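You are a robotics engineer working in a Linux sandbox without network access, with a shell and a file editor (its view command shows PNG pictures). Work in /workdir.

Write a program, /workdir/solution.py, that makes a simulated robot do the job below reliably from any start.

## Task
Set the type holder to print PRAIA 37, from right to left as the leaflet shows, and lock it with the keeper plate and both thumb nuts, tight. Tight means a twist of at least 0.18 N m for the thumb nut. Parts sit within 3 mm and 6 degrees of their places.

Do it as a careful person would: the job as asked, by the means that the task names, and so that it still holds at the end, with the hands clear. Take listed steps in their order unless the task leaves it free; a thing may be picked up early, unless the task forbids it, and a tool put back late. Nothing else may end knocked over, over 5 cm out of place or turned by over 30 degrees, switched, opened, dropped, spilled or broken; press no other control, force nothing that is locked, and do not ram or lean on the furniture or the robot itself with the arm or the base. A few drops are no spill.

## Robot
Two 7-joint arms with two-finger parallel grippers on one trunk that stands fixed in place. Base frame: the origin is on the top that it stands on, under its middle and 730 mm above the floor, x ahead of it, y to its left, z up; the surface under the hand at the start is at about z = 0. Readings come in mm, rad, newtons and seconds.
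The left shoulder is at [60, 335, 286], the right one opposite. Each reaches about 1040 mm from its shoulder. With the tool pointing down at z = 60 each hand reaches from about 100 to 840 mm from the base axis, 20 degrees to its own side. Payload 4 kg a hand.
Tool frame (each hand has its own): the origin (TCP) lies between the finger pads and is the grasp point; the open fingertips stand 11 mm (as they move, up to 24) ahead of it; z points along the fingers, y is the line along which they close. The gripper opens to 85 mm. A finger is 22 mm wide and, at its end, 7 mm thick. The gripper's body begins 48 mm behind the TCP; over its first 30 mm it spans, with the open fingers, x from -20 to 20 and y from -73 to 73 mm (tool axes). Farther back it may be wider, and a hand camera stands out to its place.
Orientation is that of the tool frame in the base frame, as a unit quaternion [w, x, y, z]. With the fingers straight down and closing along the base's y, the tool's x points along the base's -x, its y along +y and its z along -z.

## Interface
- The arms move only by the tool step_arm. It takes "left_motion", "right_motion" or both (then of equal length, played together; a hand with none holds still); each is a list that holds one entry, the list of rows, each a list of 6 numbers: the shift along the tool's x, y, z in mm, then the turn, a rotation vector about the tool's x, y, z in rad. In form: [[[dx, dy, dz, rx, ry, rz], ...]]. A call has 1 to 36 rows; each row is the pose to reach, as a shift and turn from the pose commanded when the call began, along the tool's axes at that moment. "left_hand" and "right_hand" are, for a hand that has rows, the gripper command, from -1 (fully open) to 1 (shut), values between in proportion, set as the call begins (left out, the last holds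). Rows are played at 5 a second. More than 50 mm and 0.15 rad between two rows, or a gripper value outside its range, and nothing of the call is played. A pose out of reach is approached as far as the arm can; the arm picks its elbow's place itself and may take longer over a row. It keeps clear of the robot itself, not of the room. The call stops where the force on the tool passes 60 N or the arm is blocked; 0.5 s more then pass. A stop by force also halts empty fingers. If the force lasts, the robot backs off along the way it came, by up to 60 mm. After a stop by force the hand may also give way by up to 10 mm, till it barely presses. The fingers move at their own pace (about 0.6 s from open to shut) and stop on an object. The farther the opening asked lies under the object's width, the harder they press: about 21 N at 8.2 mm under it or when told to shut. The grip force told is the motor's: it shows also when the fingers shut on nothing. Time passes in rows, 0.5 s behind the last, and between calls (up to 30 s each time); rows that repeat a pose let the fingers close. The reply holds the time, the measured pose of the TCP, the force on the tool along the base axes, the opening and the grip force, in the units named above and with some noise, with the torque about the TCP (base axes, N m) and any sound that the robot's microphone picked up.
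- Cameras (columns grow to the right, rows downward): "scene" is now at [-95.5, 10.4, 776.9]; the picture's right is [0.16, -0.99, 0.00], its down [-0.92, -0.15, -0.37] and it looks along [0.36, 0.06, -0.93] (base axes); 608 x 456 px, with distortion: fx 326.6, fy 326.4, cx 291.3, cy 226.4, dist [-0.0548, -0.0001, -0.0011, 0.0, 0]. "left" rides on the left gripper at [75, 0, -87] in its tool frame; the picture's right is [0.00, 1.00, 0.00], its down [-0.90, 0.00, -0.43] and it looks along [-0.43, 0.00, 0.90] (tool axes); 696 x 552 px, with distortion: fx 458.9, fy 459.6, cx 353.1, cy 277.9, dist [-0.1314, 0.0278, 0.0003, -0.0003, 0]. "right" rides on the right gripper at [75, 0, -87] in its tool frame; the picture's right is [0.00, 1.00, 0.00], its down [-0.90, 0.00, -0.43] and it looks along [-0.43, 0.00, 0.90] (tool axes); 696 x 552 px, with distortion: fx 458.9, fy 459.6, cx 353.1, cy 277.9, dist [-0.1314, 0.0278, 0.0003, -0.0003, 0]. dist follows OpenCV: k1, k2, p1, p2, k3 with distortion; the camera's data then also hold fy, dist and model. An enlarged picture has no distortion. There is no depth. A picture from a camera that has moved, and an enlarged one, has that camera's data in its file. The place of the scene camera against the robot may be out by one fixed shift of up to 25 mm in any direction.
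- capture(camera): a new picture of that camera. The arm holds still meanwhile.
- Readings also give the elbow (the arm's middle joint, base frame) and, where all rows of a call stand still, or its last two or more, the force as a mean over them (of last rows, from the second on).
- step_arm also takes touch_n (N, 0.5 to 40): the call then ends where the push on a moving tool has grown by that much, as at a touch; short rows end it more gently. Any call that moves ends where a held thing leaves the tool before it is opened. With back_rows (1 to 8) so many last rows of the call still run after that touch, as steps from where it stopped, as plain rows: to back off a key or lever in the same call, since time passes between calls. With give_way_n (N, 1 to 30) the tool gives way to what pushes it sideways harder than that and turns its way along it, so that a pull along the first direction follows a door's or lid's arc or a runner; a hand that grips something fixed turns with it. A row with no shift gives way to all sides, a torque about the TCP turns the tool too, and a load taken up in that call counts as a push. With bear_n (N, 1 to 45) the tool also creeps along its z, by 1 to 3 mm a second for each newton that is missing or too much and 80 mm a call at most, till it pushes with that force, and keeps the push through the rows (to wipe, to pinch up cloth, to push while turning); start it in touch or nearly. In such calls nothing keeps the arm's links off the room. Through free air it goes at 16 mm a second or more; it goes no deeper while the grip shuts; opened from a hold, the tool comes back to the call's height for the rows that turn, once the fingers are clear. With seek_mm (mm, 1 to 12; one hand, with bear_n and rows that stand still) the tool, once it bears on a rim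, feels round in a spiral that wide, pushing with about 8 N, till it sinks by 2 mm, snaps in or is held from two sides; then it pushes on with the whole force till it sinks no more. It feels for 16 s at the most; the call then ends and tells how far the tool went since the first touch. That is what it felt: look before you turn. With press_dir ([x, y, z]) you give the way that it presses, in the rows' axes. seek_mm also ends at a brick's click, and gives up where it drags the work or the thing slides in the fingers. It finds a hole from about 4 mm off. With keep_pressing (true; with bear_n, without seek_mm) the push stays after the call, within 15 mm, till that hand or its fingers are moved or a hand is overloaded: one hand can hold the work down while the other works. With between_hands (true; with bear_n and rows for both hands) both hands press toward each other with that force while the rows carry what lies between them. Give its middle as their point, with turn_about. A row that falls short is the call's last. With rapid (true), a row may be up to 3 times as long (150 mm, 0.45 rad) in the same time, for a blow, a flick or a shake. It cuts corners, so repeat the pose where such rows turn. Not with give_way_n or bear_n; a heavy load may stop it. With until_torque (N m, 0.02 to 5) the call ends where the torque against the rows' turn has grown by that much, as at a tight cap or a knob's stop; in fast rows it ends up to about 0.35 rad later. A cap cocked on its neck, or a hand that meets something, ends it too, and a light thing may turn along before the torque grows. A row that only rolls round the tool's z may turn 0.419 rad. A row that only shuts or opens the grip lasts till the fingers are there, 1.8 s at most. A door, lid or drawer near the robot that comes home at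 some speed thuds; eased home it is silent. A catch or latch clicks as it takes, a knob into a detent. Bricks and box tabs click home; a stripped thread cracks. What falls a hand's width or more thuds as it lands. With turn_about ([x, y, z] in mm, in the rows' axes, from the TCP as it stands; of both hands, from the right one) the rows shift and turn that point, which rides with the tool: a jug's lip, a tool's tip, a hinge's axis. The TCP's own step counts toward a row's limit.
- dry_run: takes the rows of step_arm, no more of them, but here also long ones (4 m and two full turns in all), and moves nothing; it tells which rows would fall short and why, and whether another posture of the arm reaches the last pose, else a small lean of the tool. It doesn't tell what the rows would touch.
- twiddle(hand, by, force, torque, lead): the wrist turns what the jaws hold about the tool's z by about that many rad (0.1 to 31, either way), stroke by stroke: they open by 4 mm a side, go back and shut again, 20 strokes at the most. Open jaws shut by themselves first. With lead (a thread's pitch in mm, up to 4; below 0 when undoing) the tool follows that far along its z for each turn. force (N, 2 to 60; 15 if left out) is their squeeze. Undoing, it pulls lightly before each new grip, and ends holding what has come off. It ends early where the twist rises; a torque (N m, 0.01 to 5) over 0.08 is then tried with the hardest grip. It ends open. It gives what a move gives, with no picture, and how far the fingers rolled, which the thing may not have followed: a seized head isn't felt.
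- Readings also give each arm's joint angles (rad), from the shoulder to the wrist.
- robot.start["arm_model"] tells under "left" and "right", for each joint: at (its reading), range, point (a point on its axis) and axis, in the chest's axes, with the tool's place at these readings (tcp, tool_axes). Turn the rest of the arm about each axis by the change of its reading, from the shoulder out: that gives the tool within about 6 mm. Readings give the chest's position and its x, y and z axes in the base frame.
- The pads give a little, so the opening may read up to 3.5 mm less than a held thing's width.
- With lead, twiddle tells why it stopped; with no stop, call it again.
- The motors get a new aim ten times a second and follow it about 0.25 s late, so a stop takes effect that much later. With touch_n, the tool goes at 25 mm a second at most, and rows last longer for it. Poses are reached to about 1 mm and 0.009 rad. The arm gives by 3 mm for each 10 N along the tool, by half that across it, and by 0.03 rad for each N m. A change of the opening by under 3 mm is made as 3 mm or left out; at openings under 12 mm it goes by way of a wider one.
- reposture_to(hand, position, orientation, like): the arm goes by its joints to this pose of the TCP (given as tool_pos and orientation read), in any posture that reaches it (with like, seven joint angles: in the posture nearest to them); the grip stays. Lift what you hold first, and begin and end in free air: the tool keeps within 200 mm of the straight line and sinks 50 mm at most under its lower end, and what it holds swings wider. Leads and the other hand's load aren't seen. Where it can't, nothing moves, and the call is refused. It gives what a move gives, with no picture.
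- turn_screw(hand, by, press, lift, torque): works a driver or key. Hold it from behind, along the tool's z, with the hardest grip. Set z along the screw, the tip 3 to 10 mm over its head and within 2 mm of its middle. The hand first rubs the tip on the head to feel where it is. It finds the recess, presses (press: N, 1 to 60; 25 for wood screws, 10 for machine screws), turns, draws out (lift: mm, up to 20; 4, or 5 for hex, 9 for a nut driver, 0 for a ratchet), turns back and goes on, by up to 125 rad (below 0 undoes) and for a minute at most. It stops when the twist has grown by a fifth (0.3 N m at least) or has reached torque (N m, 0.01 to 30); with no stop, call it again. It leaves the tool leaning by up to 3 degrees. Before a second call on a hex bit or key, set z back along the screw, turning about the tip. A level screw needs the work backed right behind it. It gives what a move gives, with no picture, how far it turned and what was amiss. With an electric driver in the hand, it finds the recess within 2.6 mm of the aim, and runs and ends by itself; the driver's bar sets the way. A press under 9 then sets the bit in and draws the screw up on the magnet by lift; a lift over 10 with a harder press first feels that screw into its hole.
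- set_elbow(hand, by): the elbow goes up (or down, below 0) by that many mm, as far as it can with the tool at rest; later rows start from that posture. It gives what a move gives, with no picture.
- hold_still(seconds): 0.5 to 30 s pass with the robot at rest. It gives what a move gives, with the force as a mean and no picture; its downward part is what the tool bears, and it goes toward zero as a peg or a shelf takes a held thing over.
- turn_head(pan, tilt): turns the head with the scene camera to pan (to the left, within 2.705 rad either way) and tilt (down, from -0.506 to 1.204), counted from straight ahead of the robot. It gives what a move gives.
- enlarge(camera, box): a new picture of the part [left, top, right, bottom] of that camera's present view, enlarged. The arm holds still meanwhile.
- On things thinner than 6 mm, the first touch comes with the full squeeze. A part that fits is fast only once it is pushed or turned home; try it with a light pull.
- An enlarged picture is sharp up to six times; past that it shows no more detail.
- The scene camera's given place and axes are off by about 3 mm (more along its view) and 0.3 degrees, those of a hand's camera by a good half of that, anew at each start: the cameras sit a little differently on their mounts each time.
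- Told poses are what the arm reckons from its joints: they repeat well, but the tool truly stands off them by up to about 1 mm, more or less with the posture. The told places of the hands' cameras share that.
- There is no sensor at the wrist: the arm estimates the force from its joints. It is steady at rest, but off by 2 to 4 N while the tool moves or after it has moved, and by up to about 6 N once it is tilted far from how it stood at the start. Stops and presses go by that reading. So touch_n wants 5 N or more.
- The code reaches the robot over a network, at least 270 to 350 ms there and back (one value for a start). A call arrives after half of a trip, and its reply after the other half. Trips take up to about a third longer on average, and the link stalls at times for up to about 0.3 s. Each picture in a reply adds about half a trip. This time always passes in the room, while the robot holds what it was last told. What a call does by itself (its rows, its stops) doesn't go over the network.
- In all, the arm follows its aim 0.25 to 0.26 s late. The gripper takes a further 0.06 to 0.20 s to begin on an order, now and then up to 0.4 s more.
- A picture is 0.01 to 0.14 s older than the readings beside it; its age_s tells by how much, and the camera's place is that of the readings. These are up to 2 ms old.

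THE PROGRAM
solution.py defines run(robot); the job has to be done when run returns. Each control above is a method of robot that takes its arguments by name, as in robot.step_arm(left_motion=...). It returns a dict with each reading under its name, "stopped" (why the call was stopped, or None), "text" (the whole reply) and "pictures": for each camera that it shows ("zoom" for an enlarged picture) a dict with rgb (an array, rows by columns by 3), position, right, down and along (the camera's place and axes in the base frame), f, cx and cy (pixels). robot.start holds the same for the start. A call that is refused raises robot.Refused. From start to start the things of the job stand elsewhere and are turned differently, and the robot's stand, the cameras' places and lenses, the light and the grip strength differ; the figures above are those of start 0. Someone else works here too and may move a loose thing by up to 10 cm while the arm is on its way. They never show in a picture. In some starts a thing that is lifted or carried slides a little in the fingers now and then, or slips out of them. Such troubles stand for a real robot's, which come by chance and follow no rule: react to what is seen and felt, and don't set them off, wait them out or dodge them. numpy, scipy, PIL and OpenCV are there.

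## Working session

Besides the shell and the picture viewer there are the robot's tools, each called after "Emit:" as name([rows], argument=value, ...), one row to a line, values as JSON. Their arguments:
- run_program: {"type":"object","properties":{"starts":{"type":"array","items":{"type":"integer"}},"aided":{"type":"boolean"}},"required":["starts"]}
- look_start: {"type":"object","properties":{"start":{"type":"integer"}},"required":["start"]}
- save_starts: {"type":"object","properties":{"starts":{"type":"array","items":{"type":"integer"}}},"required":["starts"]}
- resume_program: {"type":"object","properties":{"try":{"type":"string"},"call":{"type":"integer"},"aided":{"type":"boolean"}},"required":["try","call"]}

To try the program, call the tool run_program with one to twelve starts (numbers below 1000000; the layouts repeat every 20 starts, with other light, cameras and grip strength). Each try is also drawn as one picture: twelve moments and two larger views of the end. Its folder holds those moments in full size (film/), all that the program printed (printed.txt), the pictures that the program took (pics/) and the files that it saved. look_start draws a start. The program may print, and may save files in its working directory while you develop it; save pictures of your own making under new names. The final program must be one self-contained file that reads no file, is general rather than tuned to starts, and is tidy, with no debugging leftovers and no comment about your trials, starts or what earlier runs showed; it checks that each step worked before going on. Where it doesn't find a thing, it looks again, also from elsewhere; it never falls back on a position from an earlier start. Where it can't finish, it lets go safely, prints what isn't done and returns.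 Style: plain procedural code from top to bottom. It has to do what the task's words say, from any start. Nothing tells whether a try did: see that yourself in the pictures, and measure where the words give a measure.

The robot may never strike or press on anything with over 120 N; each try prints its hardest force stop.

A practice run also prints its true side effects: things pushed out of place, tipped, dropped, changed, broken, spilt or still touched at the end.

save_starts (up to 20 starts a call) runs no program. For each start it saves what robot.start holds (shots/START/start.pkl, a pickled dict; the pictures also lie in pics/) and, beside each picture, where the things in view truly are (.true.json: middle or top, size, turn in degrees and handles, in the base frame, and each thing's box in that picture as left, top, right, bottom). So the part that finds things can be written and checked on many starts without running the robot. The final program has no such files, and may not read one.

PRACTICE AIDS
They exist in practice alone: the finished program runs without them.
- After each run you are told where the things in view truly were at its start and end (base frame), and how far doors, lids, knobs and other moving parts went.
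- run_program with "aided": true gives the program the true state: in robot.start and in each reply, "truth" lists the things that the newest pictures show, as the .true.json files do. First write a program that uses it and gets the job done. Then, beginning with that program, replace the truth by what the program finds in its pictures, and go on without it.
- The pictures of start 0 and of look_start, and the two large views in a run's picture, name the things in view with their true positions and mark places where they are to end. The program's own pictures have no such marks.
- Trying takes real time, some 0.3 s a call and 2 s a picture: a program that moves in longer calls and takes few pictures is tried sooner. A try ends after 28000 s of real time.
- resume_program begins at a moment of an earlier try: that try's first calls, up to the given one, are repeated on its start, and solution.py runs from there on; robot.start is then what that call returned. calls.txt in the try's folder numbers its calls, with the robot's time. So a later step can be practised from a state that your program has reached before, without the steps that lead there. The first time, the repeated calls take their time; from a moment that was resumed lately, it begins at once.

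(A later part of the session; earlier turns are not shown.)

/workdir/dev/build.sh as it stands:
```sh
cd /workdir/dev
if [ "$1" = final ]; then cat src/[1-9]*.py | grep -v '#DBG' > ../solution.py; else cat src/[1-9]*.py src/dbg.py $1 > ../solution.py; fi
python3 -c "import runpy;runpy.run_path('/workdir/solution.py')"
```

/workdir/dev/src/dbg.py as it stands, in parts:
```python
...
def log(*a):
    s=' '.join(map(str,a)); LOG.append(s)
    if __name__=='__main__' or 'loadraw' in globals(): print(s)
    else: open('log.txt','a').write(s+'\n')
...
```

```bash
cd /workdir; python3 - <<'E'
import glob,re,numpy as np
rows=[]
for f in sorted(glob.glob('runs/02[79]_*/log.txt')):
    L=open(f).read().split('\n'); cur=None
    for i,l in enumerate(L):
        if l.startswith('pick'): cur=dict(h=l.split()[2],n=0,s=f[14:17]) if l.startswith('pick nut') and 'direct True' in l else None
        if cur is None: continue
        if 'in hand change' in l: cur['ih']=[float(v) for v in re.findall(r'-?\d+\.\d+',l)[:6]]
        if 'holder share' in l: cur['sh']=float(l.split()[2]); cur['hy']=float(re.findall(r'-?\d+\.\d+',l)[-1])
        if ' [7] ' in l: cur['n']+=1; cur['part']=[float(v) for v in re.findall(r'-?\d+\.\d+',L[i+1])]
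        if l.startswith('   nut [') and 'nut' not in cur:
            cur['nut']=[float(v) for v in re.findall(r'-?\d+\.\d+',l)]; rows.append(cur)
for c in rows:
    p=c['part']; d=np.array([p[0]-p[6],p[1]-p[7]]); 
    print(c['s'],c['h'][0],c['n'],'off',d.round(1),'tilt',p[3:5],'ih',c['ih'][:5],'sh',c['sh'],'nut',c['nut'][:2])
E
```

```text
200 r 1 off [-0.3 -0.2] tilt [0.0, 0.2] ih [0.03, -0.05, -0.46, -0.1, 0.1] sh 0.97 nut [-0.03, 0.58]
200 r 1 off [-0.7  0.2] tilt [0.3, -0.0] ih [0.08, 0.02, -0.27, -0.1, -0.2] sh 1.0 nut [-0.37, 0.37]
201 r 1 off [ 0.5 -0.3] tilt [-0.3, 0.1] ih [0.22, -0.07, -0.13, -0.2, 0.2] sh 1.0 nut [0.33, -0.2]
201 r 3 off [ 1.  -0.3] tilt [-0.4, 0.0] ih [0.22, -0.02, -0.1, -0.2, 0.1] sh 1.0 nut [0.18, -0.67]
202 l 1 off [0.6 0.4] tilt [0.2, 0.1] ih [-0.25, -0.03, -0.03, 0.1, 0.1] sh 0.96 nut [0.37, -0.11]
202 r 1 off [ 0.7 -0.6] tilt [0.2, -0.2] ih [-0.02, -0.15, 0.31, -0.3, 0.1] sh 1.0 nut [-0.07, -0.6]
203 r 1 off [0.  0.1] tilt [0.1, 0.0] ih [-0.12, -0.26, -0.01, -0.1, 0.2] sh 0.88 nut [-0.04, 1.07]
203 r 2 off [-0.5 -0.6] tilt [0.0, -0.1] ih [0.0, -0.37, 0.14, -0.1, 0.0] sh 1.0 nut [-0.89, 0.29]
204 r 1 off [-0.3 -0.1] tilt [0.4, 0.2] ih [0.13, 0.32, 0.19, -0.0, -0.0] sh 1.0 nut [-0.33, 0.21]
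204 r 1 off [-0.2  0.2] tilt [0.0, -0.0] ih [0.18, 0.01, -0.08, -0.1, -0.0] sh 1.0 nut [-0.56, 0.31]
205 r 1 off [ 0.  -0.5] tilt [0.1, 0.1] ih [-0.07, -0.18, 0.09, -0.2, 0.2] sh 0.95 nut [-0.62, 0.11]
205 l 1 off [-0.2 -0.4] tilt [-0.0, -0.1] ih [0.02, 0.02, 0.17, 0.1, -0.2] sh 0.95 nut [0.13, 0.56]
206 r 1 off [ 0.2 -0.4] tilt [0.2, 0.1] ih [0.16, -0.17, -0.08, -0.4, 0.1] sh 0.94 nut [-0.74, 0.07]
206 r 3 off [ 0.2 -0. ] tilt [0.2, -0.4] ih [-0.19, -0.27, -0.36, -0.1, 0.1] sh 1.0 nut [-0.25, 0.15]
207 l 2 off [-0.4 -0.2] tilt [-0.1, -0.2] ih [-0.16, -0.08, -0.05, 0.2, -0.0] sh 1.0 nut [-0.03, -0.12]
207 l 2 off [-0.2 -0.3] tilt [-0.1, -0.1] ih [-0.19, -0.04, 0.03, 0.1, 0.0] sh 1.0 nut [-0.61, 0.02]
208 l 3 off [0.  0.3] tilt [0.0, -0.2] ih [-0.45, 0.05, -0.1, 0.1, 0.1] sh 1.0 nut [0.61, 0.03]
208 l 2 off [-0.2  0. ] tilt [-0.0, 0.2] ih [-0.19, 0.07, -0.24, 0.1, 0.1] sh 1.0 nut [0.62, -0.31]
209 r 1 off [-0.4  0.1] tilt [0.0, -0.0] ih [-0.05, -0.13, 0.16, -0.0, 0.1] sh 1.0 nut [0.18, 0.17]
209 l 1 off [-0.2 -0.2] tilt [-0.0, -0.2] ih [0.09, -0.02, -1.11, 0.2, -0.0] sh 0.99 nut [0.54, 0.35]
210 r 1 off [-0.1 -0.1] tilt [-0.1, 0.1] ih [0.33, -0.1, -0.04, -0.1, 0.1] sh 1.0 nut [-0.73, 0.49]
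210 r 1 off [ 0.2 -0. ] tilt [0.0, 0.2] ih [0.12, -0.06, -0.09, -0.3, 0.2] sh 1.0 nut [-0.43, -0.1]
211 r 1 off [ 0.8 -0.2] tilt [0.1, 0.1] ih [0.01, 0.05, -0.06, -0.1, 0.0] sh 1.0 nut [-0.74, -0.55]
211 l 1 off [ 0.3 -0. ] tilt [0.1, -0.0] ih [-0.22, 0.1, -0.31, 0.2, -0.2] sh 0.9 nut [0.56, -0.58]
212 r 1 off [-0.1  0.1] tilt [-0.1, -0.1] ih [0.54, 0.98, -0.37, -0.2, 0.1] sh 1.0 nut [-0.12, -0.08]
212 l 1 off [-0.1  0. ] tilt [0.2, 0.1] ih [-0.1, 0.01, -0.26, 0.4, -0.3] sh 1.0 nut [0.21, 0.6]
213 l 2 off [-0.3 -0.2] tilt [0.0, -0.0] ih [-0.24, 0.08, -0.29, 0.3, 0.1] sh 1.0 nut [0.33, -0.2]
213 l 1 off [ 0.4 -0.3] tilt [-0.2, 0.1] ih [-0.23, 0.15, -0.25, 0.3, 0.1] sh 1.0 nut [-0.07, -0.54]
214 l 2 off [ 0.2 -0.7] tilt [-0.1, -0.1] ih [-0.0, 0.06, 0.19, 0.0, 0.1] sh 1.0 nut [-0.65, -0.85]
214 l 2 off [ 0.6 -0.4] tilt [-0.3, 0.3] ih [0.14, -0.03, -0.18, 0.0, 0.1] sh 1.0 nut [-0.5, -0.98]
215 l 2 off [-1.2  0.5] tilt [-0.1, 0.2] ih [-0.16, 0.34, -0.16, 0.1, -0.1] sh 1.0 nut [0.65, 0.88]
215 l 2 off [-0.1 -0.5] tilt [0.2, 0.3] ih [-0.1, 0.0, -0.19, 0.0, 0.1] sh 0.95 nut [-0.18, -0.59]
216 r 2 off [0.9 0.1] tilt [-0.2, 0.1] ih [0.29, -0.19, 0.11, -0.0, 0.1] sh 1.0 nut [0.26, -0.37]
216 r 2 off [ 0.8 -0. ] tilt [-0.1, 0.0] ih [0.19, -0.22, 0.0, -0.3, 0.1] sh 1.0 nut [-0.42, -0.82]
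217 r 1 off [-0.1  0.1] tilt [-0.2, 0.2] ih [-0.09, 0.16, -0.14, 0.0, 0.2] sh 0.94 nut [0.15, 0.1]
217 r 1 off [-0.2  0.8] tilt [0.2, -0.3] ih [-0.09, -0.24, -0.18, -0.2, 0.1] sh 0.98 nut [0.5, 0.1]
218 r 1 off [-0.   0.1] tilt [0.0, 0.1] ih [0.13, -0.01, 0.1, -0.2, -0.0] sh 0.94 nut [-0.33, 0.24]
218 r 1 off [-0.2 -0.3] tilt [-0.0, 0.2] ih [-0.1, -0.23, 0.01, -0.1, 0.3] sh 0.92 nut [0.13, 0.88]
219 r 1 off [-0.4 -0.2] tilt [0.0, 0.1] ih [0.16, 0.0, -0.03, -0.2, -0.1] sh 1.0 nut [-0.49, 1.06]
219 r 1 off [-0.4 -0.4] tilt [0.0, 0.0] ih [-0.01, -0.27, -0.17, -0.4, 0.2] sh 0.92 nut [-0.3, 0.7]
```

```bash
cd /workdir && bash dev/build.sh final && wc solution.py && awk 'length>120' solution.py | wc -l && sed -n 1,420p solution.py
```

```text
 1680 10532 80466 solution.py
0
"""Set the type holder to PRAIA 37 and lock it with the keeper plate and both thumb nuts.

The head camera maps the table. The hand cameras, calibrated on the holder, measure each part
before it is gripped, again in the fingers and once more in its place.
Lengths are in mm and angles in rad; poses are 4 x 4 matrices in the base frame.
"""
from collections import Counter
from functools import cache, lru_cache
from itertools import chain, islice, product

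import cv2
import numpy as np
from numpy.linalg import inv, norm
from scipy.optimize import least_squares
from scipy.spatial import cKDTree
from scipy.spatial.transform import Rotation

# ---------------------------------------------------------------------------------------------
# The parts. Each has its origin under its middle. The holder's x runs to the right as seen from
# its front and its y toward the handle; a slug's y points to the top of its mirrored glyph.
# ---------------------------------------------------------------------------------------------

POCKETS = (("PRAIA", -20.95, 60.65), ("37", -60.65, -29.45))  # text, left end, right end
HOLDER_X, HOLDER_Y, HOLDER_TOP = 105.0, 34.0, 22.0
POCKET_Y, POCKET_FLOOR = 13.35, 14.0
STUD_X, STUD_TOP, THREAD, PITCH = 84.0, 46.0, 6.0, 1.0
PLATE_X, PLATE_Y, PLATE_TOP = 99.0, 21.0, 8.0
WINDOW_X, WINDOW_Y = 61.4, 10.55
NUT_RADIUS, NUT_LOBE, NUT_BORE, NUT_TOP = 13.4, 0.6, 3.35, 16.0
COLLAR_RADIUS, COLLAR_TOP = 8.6, 4.0
FOOT_Y, FOOT_TOP, BODY_Y, FACE_TOP, GLYPH_TOP = 13.0, 7.9, 10.0, 24.4, 25.6
BEVEL_WIDTH, BEVEL_HEIGHT, STROKE = 0.8, 1.2, 2.62
WIDTHS = {"P": 15.0, "R": 16.5, "A": 18.0, "I": 12.0, "3": 15.8, "7": 14.2, "4": 17.0, "L": 13.5}
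GLYPHS = {
    "P": [[(4.9, -7.25), (4.9, 7.25), (-1.96, 7.25), (-4.9, 5.36), (-4.9, 1.16), (-1.96, -0.73),
           (4.9, -0.73)]],
    "R": [[(5.65, -7.25), (5.65, 7.25), (-1.7, 7.25), (-4.75, 5.36), (-4.75, 1.74), (-1.7, 0),
           (5.65, 0)], [(0, 0), (-5.65, -7.25)]],
    "A": [[(-6.4, -7.25), (0, 7.25), (6.4, -7.25)], [(-4.4, -2.9), (4.4, -2.9)]],
    "I": [[(-3.4, 7.25), (3.4, 7.25)], [(0, 7.25), (0, -7.25)], [(-3.4, -7.25), (3.4, -7.25)]],
    "3": [[(5.3, 5.5), (2.65, 7.25), (-2.12, 7.25), (-4.77, 5.22), (-4.77, 2.32), (-2.12, 0.44),
           (1.6, 0.44)],
          [(-2.12, 0.44), (-5.3, -1.74), (-5.3, -5.22), (-2.33, -7.25), (2.65, -7.25), (5.3, -5.5)]],
    "7": [[(4.5, 7.25), (-4.5, 7.25), (1.8, -7.25)]],
    "4": [[(-2.9, -7.25), (-2.9, 7.25), (5.9, -2.9), (-5.9, -2.9)]],
    "L": [[(4.15, 7.25), (4.15, -7.25), (-4.15, -7.25)]],
}
LEAFLET_SLOPE = 1.4  # the leaflets stand behind the work and lean back
FIRM_TWIST, LEAST_TWIST = 0.28, 0.21  # N m; the job asks for at least 0.18
RUNNING_TWIST = 0.08  # N m; a nut that takes more than this before it is down sits askew

# ---------------------------------------------------------------------------------------------
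# The robot
# ---------------------------------------------------------------------------------------------

SIDES = {"left": 1, "right": -1}
SHOULDER = np.array([60.0, 330.0, 286.0])
UPPER_ARM, FOREARM, TOOL_LENGTH = 421.0, 314.0, 310.0
WRIST_REACH = (252.0, 715.0)  # from the shoulder
ROLL_OFFSET, ROLL_LIMIT, WRIST_BEND = 0.5, 2.7, 1.85
PARKED_JOINTS = [-1.5, 0.2, 0.0, 1.8, 0.0, 1.1, 0.0]  # of either arm, with its elbow up
LOWEST_ELBOW = 450.0
LEANING = 0.3  # a tool that leans by more than this changes the arm's posture
HEAD_POSES = ((0.0, 1.1), (0.15, 1.2), (-0.15, 1.0))  # pan, tilt
PART_BERTH, CLUTTER_BERTH = 18.0, 45.0  # how far a travelling hand keeps from them
BEHIND_TRUNK = np.array([135.0, 0.0, 0.0])  # the head camera can't see all of the table here
GLARE = 249  # brighter pixels have no colour to go by
POINT_SPACING, ATTEMPTS = 2.0, 24
UP = np.array([0.0, 0.0, 1.0])
ANY = np.zeros(3)
DOWN = np.diag([1.0, -1.0, -1.0, 1.0])


# ---------------------------------------------------------------------------------------------
# Geometry
# ---------------------------------------------------------------------------------------------

def rigid(position, rotvec):
    pose = np.eye(4)
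    pose[:3, :3] = cv2.Rodrigues(np.array(rotvec, float))[0]
    pose[:3, 3] = position
    return pose


def frame(x=0.0, y=0.0, z=0.0, yaw=0.0):
    return rigid((x, y, z), (0, 0, yaw))


def rotvec_of(pose):
    return Rotation.from_matrix(pose[:3, :3]).as_rotvec()


def yaw_of(pose):
    return np.arctan2(pose[1, 0], pose[0, 0])


def tilt_of(pose):
    return np.arccos(np.clip(pose[2, 2], -1, 1))


def lean_of(tool):
    return np.pi - tilt_of(tool)


def wrap(angle, period=2 * np.pi):
    return (angle + period / 2) % period - period / 2


def apply(pose, points):
    return np.asarray(points, float) @ pose[:3, :3].T + pose[:3, 3]


def apart(a, b):
    return norm(a[:2, 3] - b[:2, 3])


def fill(boxes, step):
    """Points that fill the boxes, each given by its low and high corner."""
    grids = [np.meshgrid(*(np.linspace(a, b, int(np.ceil(abs(b - a) / step)) + 1)
                           for a, b in zip(low, high))) for low, high in boxes]
    return np.vstack([np.stack(grid, -1).reshape(-1, 3) for grid in grids])


def boxes_of(name):
    """Boxes that enclose a part."""
    if name == "holder":
        return [((-HOLDER_X, -HOLDER_Y, 0), (HOLDER_X, HOLDER_Y, HOLDER_TOP)),
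                ((-9, HOLDER_Y, 0), (9, 125, 21)),
                *(((x - 3, -3, HOLDER_TOP), (x + 3, 3, STUD_TOP)) for x in (-STUD_X, STUD_X))]
    if name == "plate":
        return [((-PLATE_X, -PLATE_Y, 0), (PLATE_X, PLATE_Y, PLATE_TOP))]
    if name == "nut":
        return [*(((-x, -y, COLLAR_TOP), (x, y, NUT_TOP)) for x, y in ((13.4, 5), (10.5, 10.5), (5, 13.4))),
                ((-COLLAR_RADIUS, -COLLAR_RADIUS, 0), (COLLAR_RADIUS, COLLAR_RADIUS, COLLAR_TOP))]
    x = WIDTHS[name] / 2
    return [((-x, -BODY_Y, 0), (x, BODY_Y, GLYPH_TOP)), ((-x, -FOOT_Y, 0), (x, FOOT_Y, FOOT_TOP))]


@cache
def points_of(name):
    return fill(boxes_of(name), POINT_SPACING)


def middle_of(name):
    return frame(z=boxes_of(name)[0][1][2] / 2)


def stances(name):
    """The ways in which a part rests on the table: upright, on a side or an end, upside down."""
    if name == "plate":
        return [frame()]
    end = np.pi / 2 + (np.arctan2(FOOT_Y - BODY_Y, FACE_TOP - FOOT_TOP) if name in GLYPHS else 0)
    turns = (ANY, (0, np.pi / 2, 0), (0, -np.pi / 2, 0), (end, 0, 0), (-end, 0, 0), (0, np.pi, 0))
    return [rigid(-apply(rigid(ANY, turn), points_of(name))[:, 2].min() * UP, turn) for turn in turns]


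def stands_on_table(pose):
    return tilt_of(pose) < 0.2 and pose[2, 3] < 4


def twins(name):
    """The turns after which a part looks the same."""
    count = {"I": 2, "plate": 2, "nut": 10}.get(name, 1)
    return [frame(yaw=2 * np.pi * k / count) for k in range(count)]


def nearest_twin(name, pose, other):
    return max((pose @ twin for twin in twins(name)), key=lambda twin: twin[:3, 0] @ other[:3, 0])


def fingertip(opening):
    """How far the fingertips stand ahead of the TCP."""
    return np.sqrt(57.15 ** 2 - (opening / 2 - 5) ** 2) - 32.5


def finger_boxes(opening):
    """Boxes in the tool frame that enclose the fingers, from the tips to the knuckles."""
    y, tip = opening / 2, fingertip(opening)
    boxes = [((-11, y, tip - 14), (11, y + 8, tip)), ((-12, y, tip - 36), (12, y + 15, tip - 14)),
             ((-18, y, tip - 56), (18, y + 30, tip - 36))]
    return boxes + [((a[0], -b[1], a[2]), (b[0], -a[1], b[2])) for a, b in boxes]


@cache
def finger_points(opening):
    boxes = finger_boxes(opening)
    return np.vstack([fill(boxes[::3], 4.0), fill(boxes, 8.0)])


@cache
def wrist_points():
    """Points in the tool frame over the gripper's body, the camera and the wrist."""
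    return fill([((-20, -66, -78), (20, 66, -40)), ((-38, -42, -145), (38, 42, -78)),
                 ((55, -22, -115), (98, 22, -78)), ((-46, -46, -330), (46, 46, -145)),
                 ((46, -48, -190), (80, 48, -140))], 25.0)


# ---------------------------------------------------------------------------------------------
# Edge models. A row holds a point on an edge, the edge's direction, the normals of two faces that
# must be turned to the camera, and whether the picture is known to get brighter past the first.
# ---------------------------------------------------------------------------------------------

def edge(a, b, face, other=ANY, contrast=0, count=10, trim=0.08):
    along = np.linspace(trim, 1 - trim, count)[:, None]
    rest = np.r_[(b - a) / norm(b - a), face, other, contrast]
    return np.c_[a + (b - a) * along, np.tile(rest, (count, 1))]


def ring(centre, radius, contrast, count, lobe=0.0):
    t = np.arange(count) * 2 * np.pi / count + np.array([[0], [1e-4]])
    r = radius + lobe * np.cos(10 * t)
    here, ahead = np.stack([r * np.cos(t), r * np.sin(t), 0 * t], -1) + centre
    tangent = (ahead - here) / norm(ahead - here, axis=1)[:, None]
    return np.c_[here, tangent, np.tile(np.r_[UP, ANY, contrast], (count, 1))]


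def sides(x0, x1, y, z):
    """Start, end and outward normal of each side of a level rectangle."""
    corners = np.array([[x0, -y, z], [x1, -y, z], [x1, y, z], [x0, y, z]], float)
    return [(a, b, np.cross(b - a, UP) / norm(b - a))
            for a, b in zip(corners, np.roll(corners, -1, 0))]


def strokes(name):
    return [(np.r_[a, 0.0], np.r_[b, 0.0]) for line in GLYPHS[name] for a, b in zip(line, line[1:])]


def glyph_distance(name, points):
    """How far points lie outside the glyph, seen from above."""
    flat = points * [1, 1, 0]
    nearest = [a + np.clip((flat - a) @ (b - a) / norm(b - a) ** 2, 0, 1)[:, None] * (b - a)
               for a, b in strokes(name)]
    return norm(flat - nearest, axis=2).min(0) - STROKE / 2


@cache
def glyph_edges(name):
    """The glyph's far edges; its near walls and their mirror images in the brass are too vague."""
    rows = []
    for a, b in strokes(name) + [stroke[::-1] for stroke in strokes(name)]:
        out = np.cross(b - a, UP) / norm(b - a)
        offset = out * STROKE / 2 + UP * GLYPH_TOP
        rows.append(edge(a + offset, b + offset, UP, 0.1 * UP - out, 1, int(1.3 * norm(b - a)) + 2))
    rows = np.vstack(rows)
    return rows[glyph_distance(name, rows[:, :3] + 0.5 * np.cross(rows[:, 3:6], UP)) > 0.49]


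@cache
def edges_of(name):
    if name == "holder":
        rows = [edge(a, b, UP, count=int(norm(b - a) / 4), trim=6 / norm(b - a))
                for a, b, _ in sides(-HOLDER_X, HOLDER_X, HOLDER_Y, HOLDER_TOP)]
        rows += [edge(a, b, UP, -out, 1, 16) for _, left, right in POCKETS
                 for a, b, out in sides(left, right, POCKET_Y, HOLDER_TOP)]
        rows += [ring((x, 0, STUD_TOP), 2.0, 0, 14) for x in (-STUD_X, STUD_X)]
    elif name == "plate":
        rows = [edge(a, b, UP, count=int(norm(b - a) / 5) + 12, trim=6 / norm(b - a))
                for a, b, _ in sides(-PLATE_X, PLATE_X, PLATE_Y, PLATE_TOP)]
        rows += [edge(a, b, UP, count=24) for a, b, _ in sides(-WINDOW_X, WINDOW_X, WINDOW_Y, PLATE_TOP)]
        rows += [ring((x, 0, PLATE_TOP), 3.42, 1, 20) for x in (-STUD_X, STUD_X)]
    elif name == "nut":
        rows = [ring((0, 0, NUT_TOP), NUT_BORE, 1, 40), ring((0, 0, NUT_TOP), NUT_RADIUS, 0, 120, NUT_LOBE)]
    else:
        x, shoulder = WIDTHS[name] / 2, FACE_TOP - BEVEL_HEIGHT
        rows = [glyph_edges(name)]
        rows += [edge(a, b, UP, out + 0.2 * UP) for a, b, out
                 in sides(BEVEL_WIDTH - x, x - BEVEL_WIDTH, BODY_Y - BEVEL_WIDTH, FACE_TOP)]
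        for a, b, out in sides(-x, x, BODY_Y, shoulder):
            drop = UP * (shoulder - FOOT_TOP)
            rows += [edge(a, b, UP, out + 0.3 * UP), edge(a - drop, a, out, count=8),
                     edge(b - drop, b, out, np.cross(out, UP), count=8)]
        for a, b, out in sides(-x, x, FOOT_Y, 0):
            rows.append(edge(a + UP * BEVEL_HEIGHT, b + UP * BEVEL_HEIGHT, out, count=16))
            if abs(out[1]) > 0.5:
                rows.append(edge(a + UP * FOOT_TOP, b + UP * FOOT_TOP, UP))
    return np.vstack(rows)


# ---------------------------------------------------------------------------------------------
# Pictures
# ---------------------------------------------------------------------------------------------

def picture(w, camera, raw):
    """A picture with its camera's corrected pose and, for a hand camera, the tool's pose."""
    axes = np.c_[raw["right"], raw["down"], raw["along"]]
    told = rigid(raw["position"], rotvec_of(axes))
    pic = {"camera": camera, "told": told, "pose": told @ w["correction"][camera],
           "rgb": cv2.GaussianBlur(np.asarray(raw["rgb"], np.float32), (0, 0), 0.8),
           "f": np.array([raw["f"], raw.get("fy", raw["f"])]), "c": np.array([raw["cx"], raw["cy"]]),
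           "dist": raw.get("dist", np.zeros(5)), "covers": []}
    if camera in SIDES:
        w["mounts"][camera].append(inv(tool_pose(w, camera)) @ told)
        mount = np.mean(w["mounts"][camera], 0)
        pic["tool"] = told @ inv(rigid(mount[:3, 3], rotvec_of(mount)))
        boxes = finger_boxes(w["now"][camera + "_opening"]) + [((-20, -75, -140), (20, 75, -32))]
        pic["covers"] = [(pic["tool"], box) for box in boxes]
    return pic


def capture(w, camera):
    return picture(w, camera, w["robot"].capture(camera=camera)["pictures"][camera])


def enlarge(w, pic, point, radius):
    """An enlarged picture of what lies within radius of a point, from where pic was taken."""
    size = np.array(pic["rgb"].shape[1::-1])
    half = np.clip(radius * pic["f"][0] / norm(point - pic["pose"][:3, 3]) / size[1], 0.08, 0.45) * size
    middle = np.clip(project(pic, [point])[0], half, size - half)
    box = [int(v) for v in np.r_[middle - half, middle + half]]
    try:
        return picture(w, pic["camera"], w["robot"].enlarge(camera=pic["camera"], box=box)["pictures"]["zoom"])
    except w["robot"].Refused:
        return pic


def project(pic, points):
    local = apply(inv(pic["pose"]), points)
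    x, y = np.clip(local[:, :2] / np.maximum(local[:, 2:], 1.0), -1.5, 1.5).T
    k1, k2, p1, p2, k3 = pic["dist"]
    r2 = x * x + y * y
    gain = 1 + r2 * (k1 + r2 * (k2 + r2 * k3))
    return np.c_[x * gain + 2 * p1 * x * y + p2 * (r2 + 2 * x * x),
                 y * gain + 2 * p2 * x * y + p1 * (r2 + 2 * y * y)] * pic["f"] + pic["c"]


def in_view(pic, points, margin=4):
    pixels = project(pic, points)
    return ((pixels > margin) & (pixels < np.array(pic["rgb"].shape[1::-1]) - margin)).all(1)


def sample(image, pixels):
    return cv2.remap(image, pixels.astype(np.float32), None, cv2.INTER_LINEAR,
                     borderMode=cv2.BORDER_REPLICATE)


def disc(radius):
    return cv2.getStructuringElement(cv2.MORPH_ELLIPSE, (2 * radius + 1,) * 2)


def plane_grid(half_x, half_y, cell):
    x, y = np.meshgrid(*(np.arange(-int(h / cell), int(h / cell) + 1) * cell for h in (half_x, half_y)))
    return np.stack([x, y, 0 * x], -1)


def rectify(pic, plane, half, cell):
    """The picture laid out on the xy plane of a pose: columns along its x, rows along its y."""
    grid = plane_grid(half, half, cell)
    blur = 0.4 * cell * pic["f"][0] / norm(plane[:3, 3] - pic["pose"][:3, 3])
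    pixels = project(pic, apply(plane, grid.reshape(-1, 3))).reshape(*grid.shape[:2], 2)
    return sample(cv2.GaussianBlur(pic["rgb"], (0, 0), blur), pixels)


def tones(rgb):
    """Brightness, pinkness and yellowness, on a log scale so that the light only shifts them."""
    r, g, b = np.moveaxis(np.log(rgb + 8), -1, 0)
    return np.stack([(r + g) / 2, (r + b) / 2 - g, (r + g) / 2 - b], -1)


def against_table(pic, rgb):
    """Tones relative to those of the table, which is the greenest of the large bright areas in view."""
    values = tones(pic["rgb"][::4, ::4]).reshape(-1, 3)
    values = values[values[:, 0] > np.percentile(values[:, 0], 80) - 0.6]
    table = np.median(values[values[:, 1] < np.percentile(values[:, 1], 12) + 0.04], 0)
    return np.moveaxis(tones(rgb) - table, -1, 0)


def regions(mask, smallest):
    """The connected parts of a mask that have at least so many cells, largest first."""
    _, labels, stats, _ = cv2.connectedComponentsWithStats(mask.astype(np.uint8))
    return [labels == k for k in 1 + np.argsort(-stats[1:, 4]) if stats[k, 4] >= smallest]


def bare_table(pic):
    """Where wide stretches of a picture have the table's colour."""
    bright, pink, yellow = against_table(pic, pic["rgb"])
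    alike = (-0.095 < pink) & (pink < np.interp(bright, (-0.2, 0.1), (0.055, 0.038))) & (abs(yellow) < 0.25)
    alike &= (bright > -0.7) & (pic["rgb"][..., 1] < GLARE)
    wide = regions(cv2.morphologyEx(alike.astype(np.uint8), cv2.MORPH_OPEN, disc(3)), 1500)
    return alike & (cv2.dilate(np.any([alike & False, *wide], 0).astype(np.uint8), disc(3)) > 0)


def brass(pic):
    bright, pink, yellow = against_table(pic, pic["rgb"])
    return (yellow > np.interp(bright, (0.1, 0.4), (0.3, -0.03))) & (pink < np.interp(bright, (0, 0.2), (0.06, 0.035)))


# ---------------------------------------------------------------------------------------------
# Finding a part: a template search in the plane of its top, then a fit of its edges
# ---------------------------------------------------------------------------------------------

def search_plan(name):
    """Height of the plane that is searched, its cell size and the turns that are tried."""
    height, cell, period, step = {"holder": (HOLDER_TOP - 2, 2.5, 360, 3), "plate": (PLATE_TOP, 2.0, 180, 2),
                                  "nut": (NUT_TOP, 0.5, 36, 4)}.get(name, (FACE_TOP + 0.6, 0.4, 360, 5))
    return height, cell, np.radians(np.arange(-period / 2, period / 2, step))


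@lru_cache(64)
def template(name, slant=(0, 0)):
    """A part's top in the searched plane. A nut's dark wall shows beside it as the view slants."""
    half = {"holder": (115, 130), "plate": (107, 29), "nut": (17, 17)}.get(name) or (WIDTHS[name] / 2, 9.7)
    grid = plane_grid(*half, search_plan(name)[1])
    x, y = np.abs(grid[..., 0]), grid[..., 1]
    if name == "holder":
        handle = (x < 9) & (y > 50) & (y < 125)
        layers = [(x < HOLDER_X) & (abs(y) < HOLDER_Y) | handle, 2.0 * handle]
    elif name == "plate":
        solid = (x < PLATE_X) & (abs(y) < PLATE_Y) & ((x > WINDOW_X) | (abs(y) > WINDOW_Y))
        layers = [solid & (np.hypot(x - STUD_X, y) > 3.4)]
    elif name == "nut":
        cuts = [grid[..., 0] + 1j * y - depth * complex(*slant) for depth in np.linspace(0, NUT_TOP - COLLAR_TOP, 5)]
        outside = np.abs(cuts) > NUT_RADIUS + NUT_LOBE * np.cos(10 * np.angle(cuts))
        layers = [outside.all(0) + 1.5 * (np.hypot(x, y) > NUT_BORE)]
    else:
        layers = [np.clip(glyph_distance(name, grid.reshape(-1, 3)).reshape(x.shape) * 2.5 + 0.2, 0, 1)]
    return cv2.GaussianBlur(np.dstack(layers).astype(np.float32), (0, 0), 0.7)


def layers_for(name, pic, view):
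    """What in a rectified view is compared with the part's template."""
```

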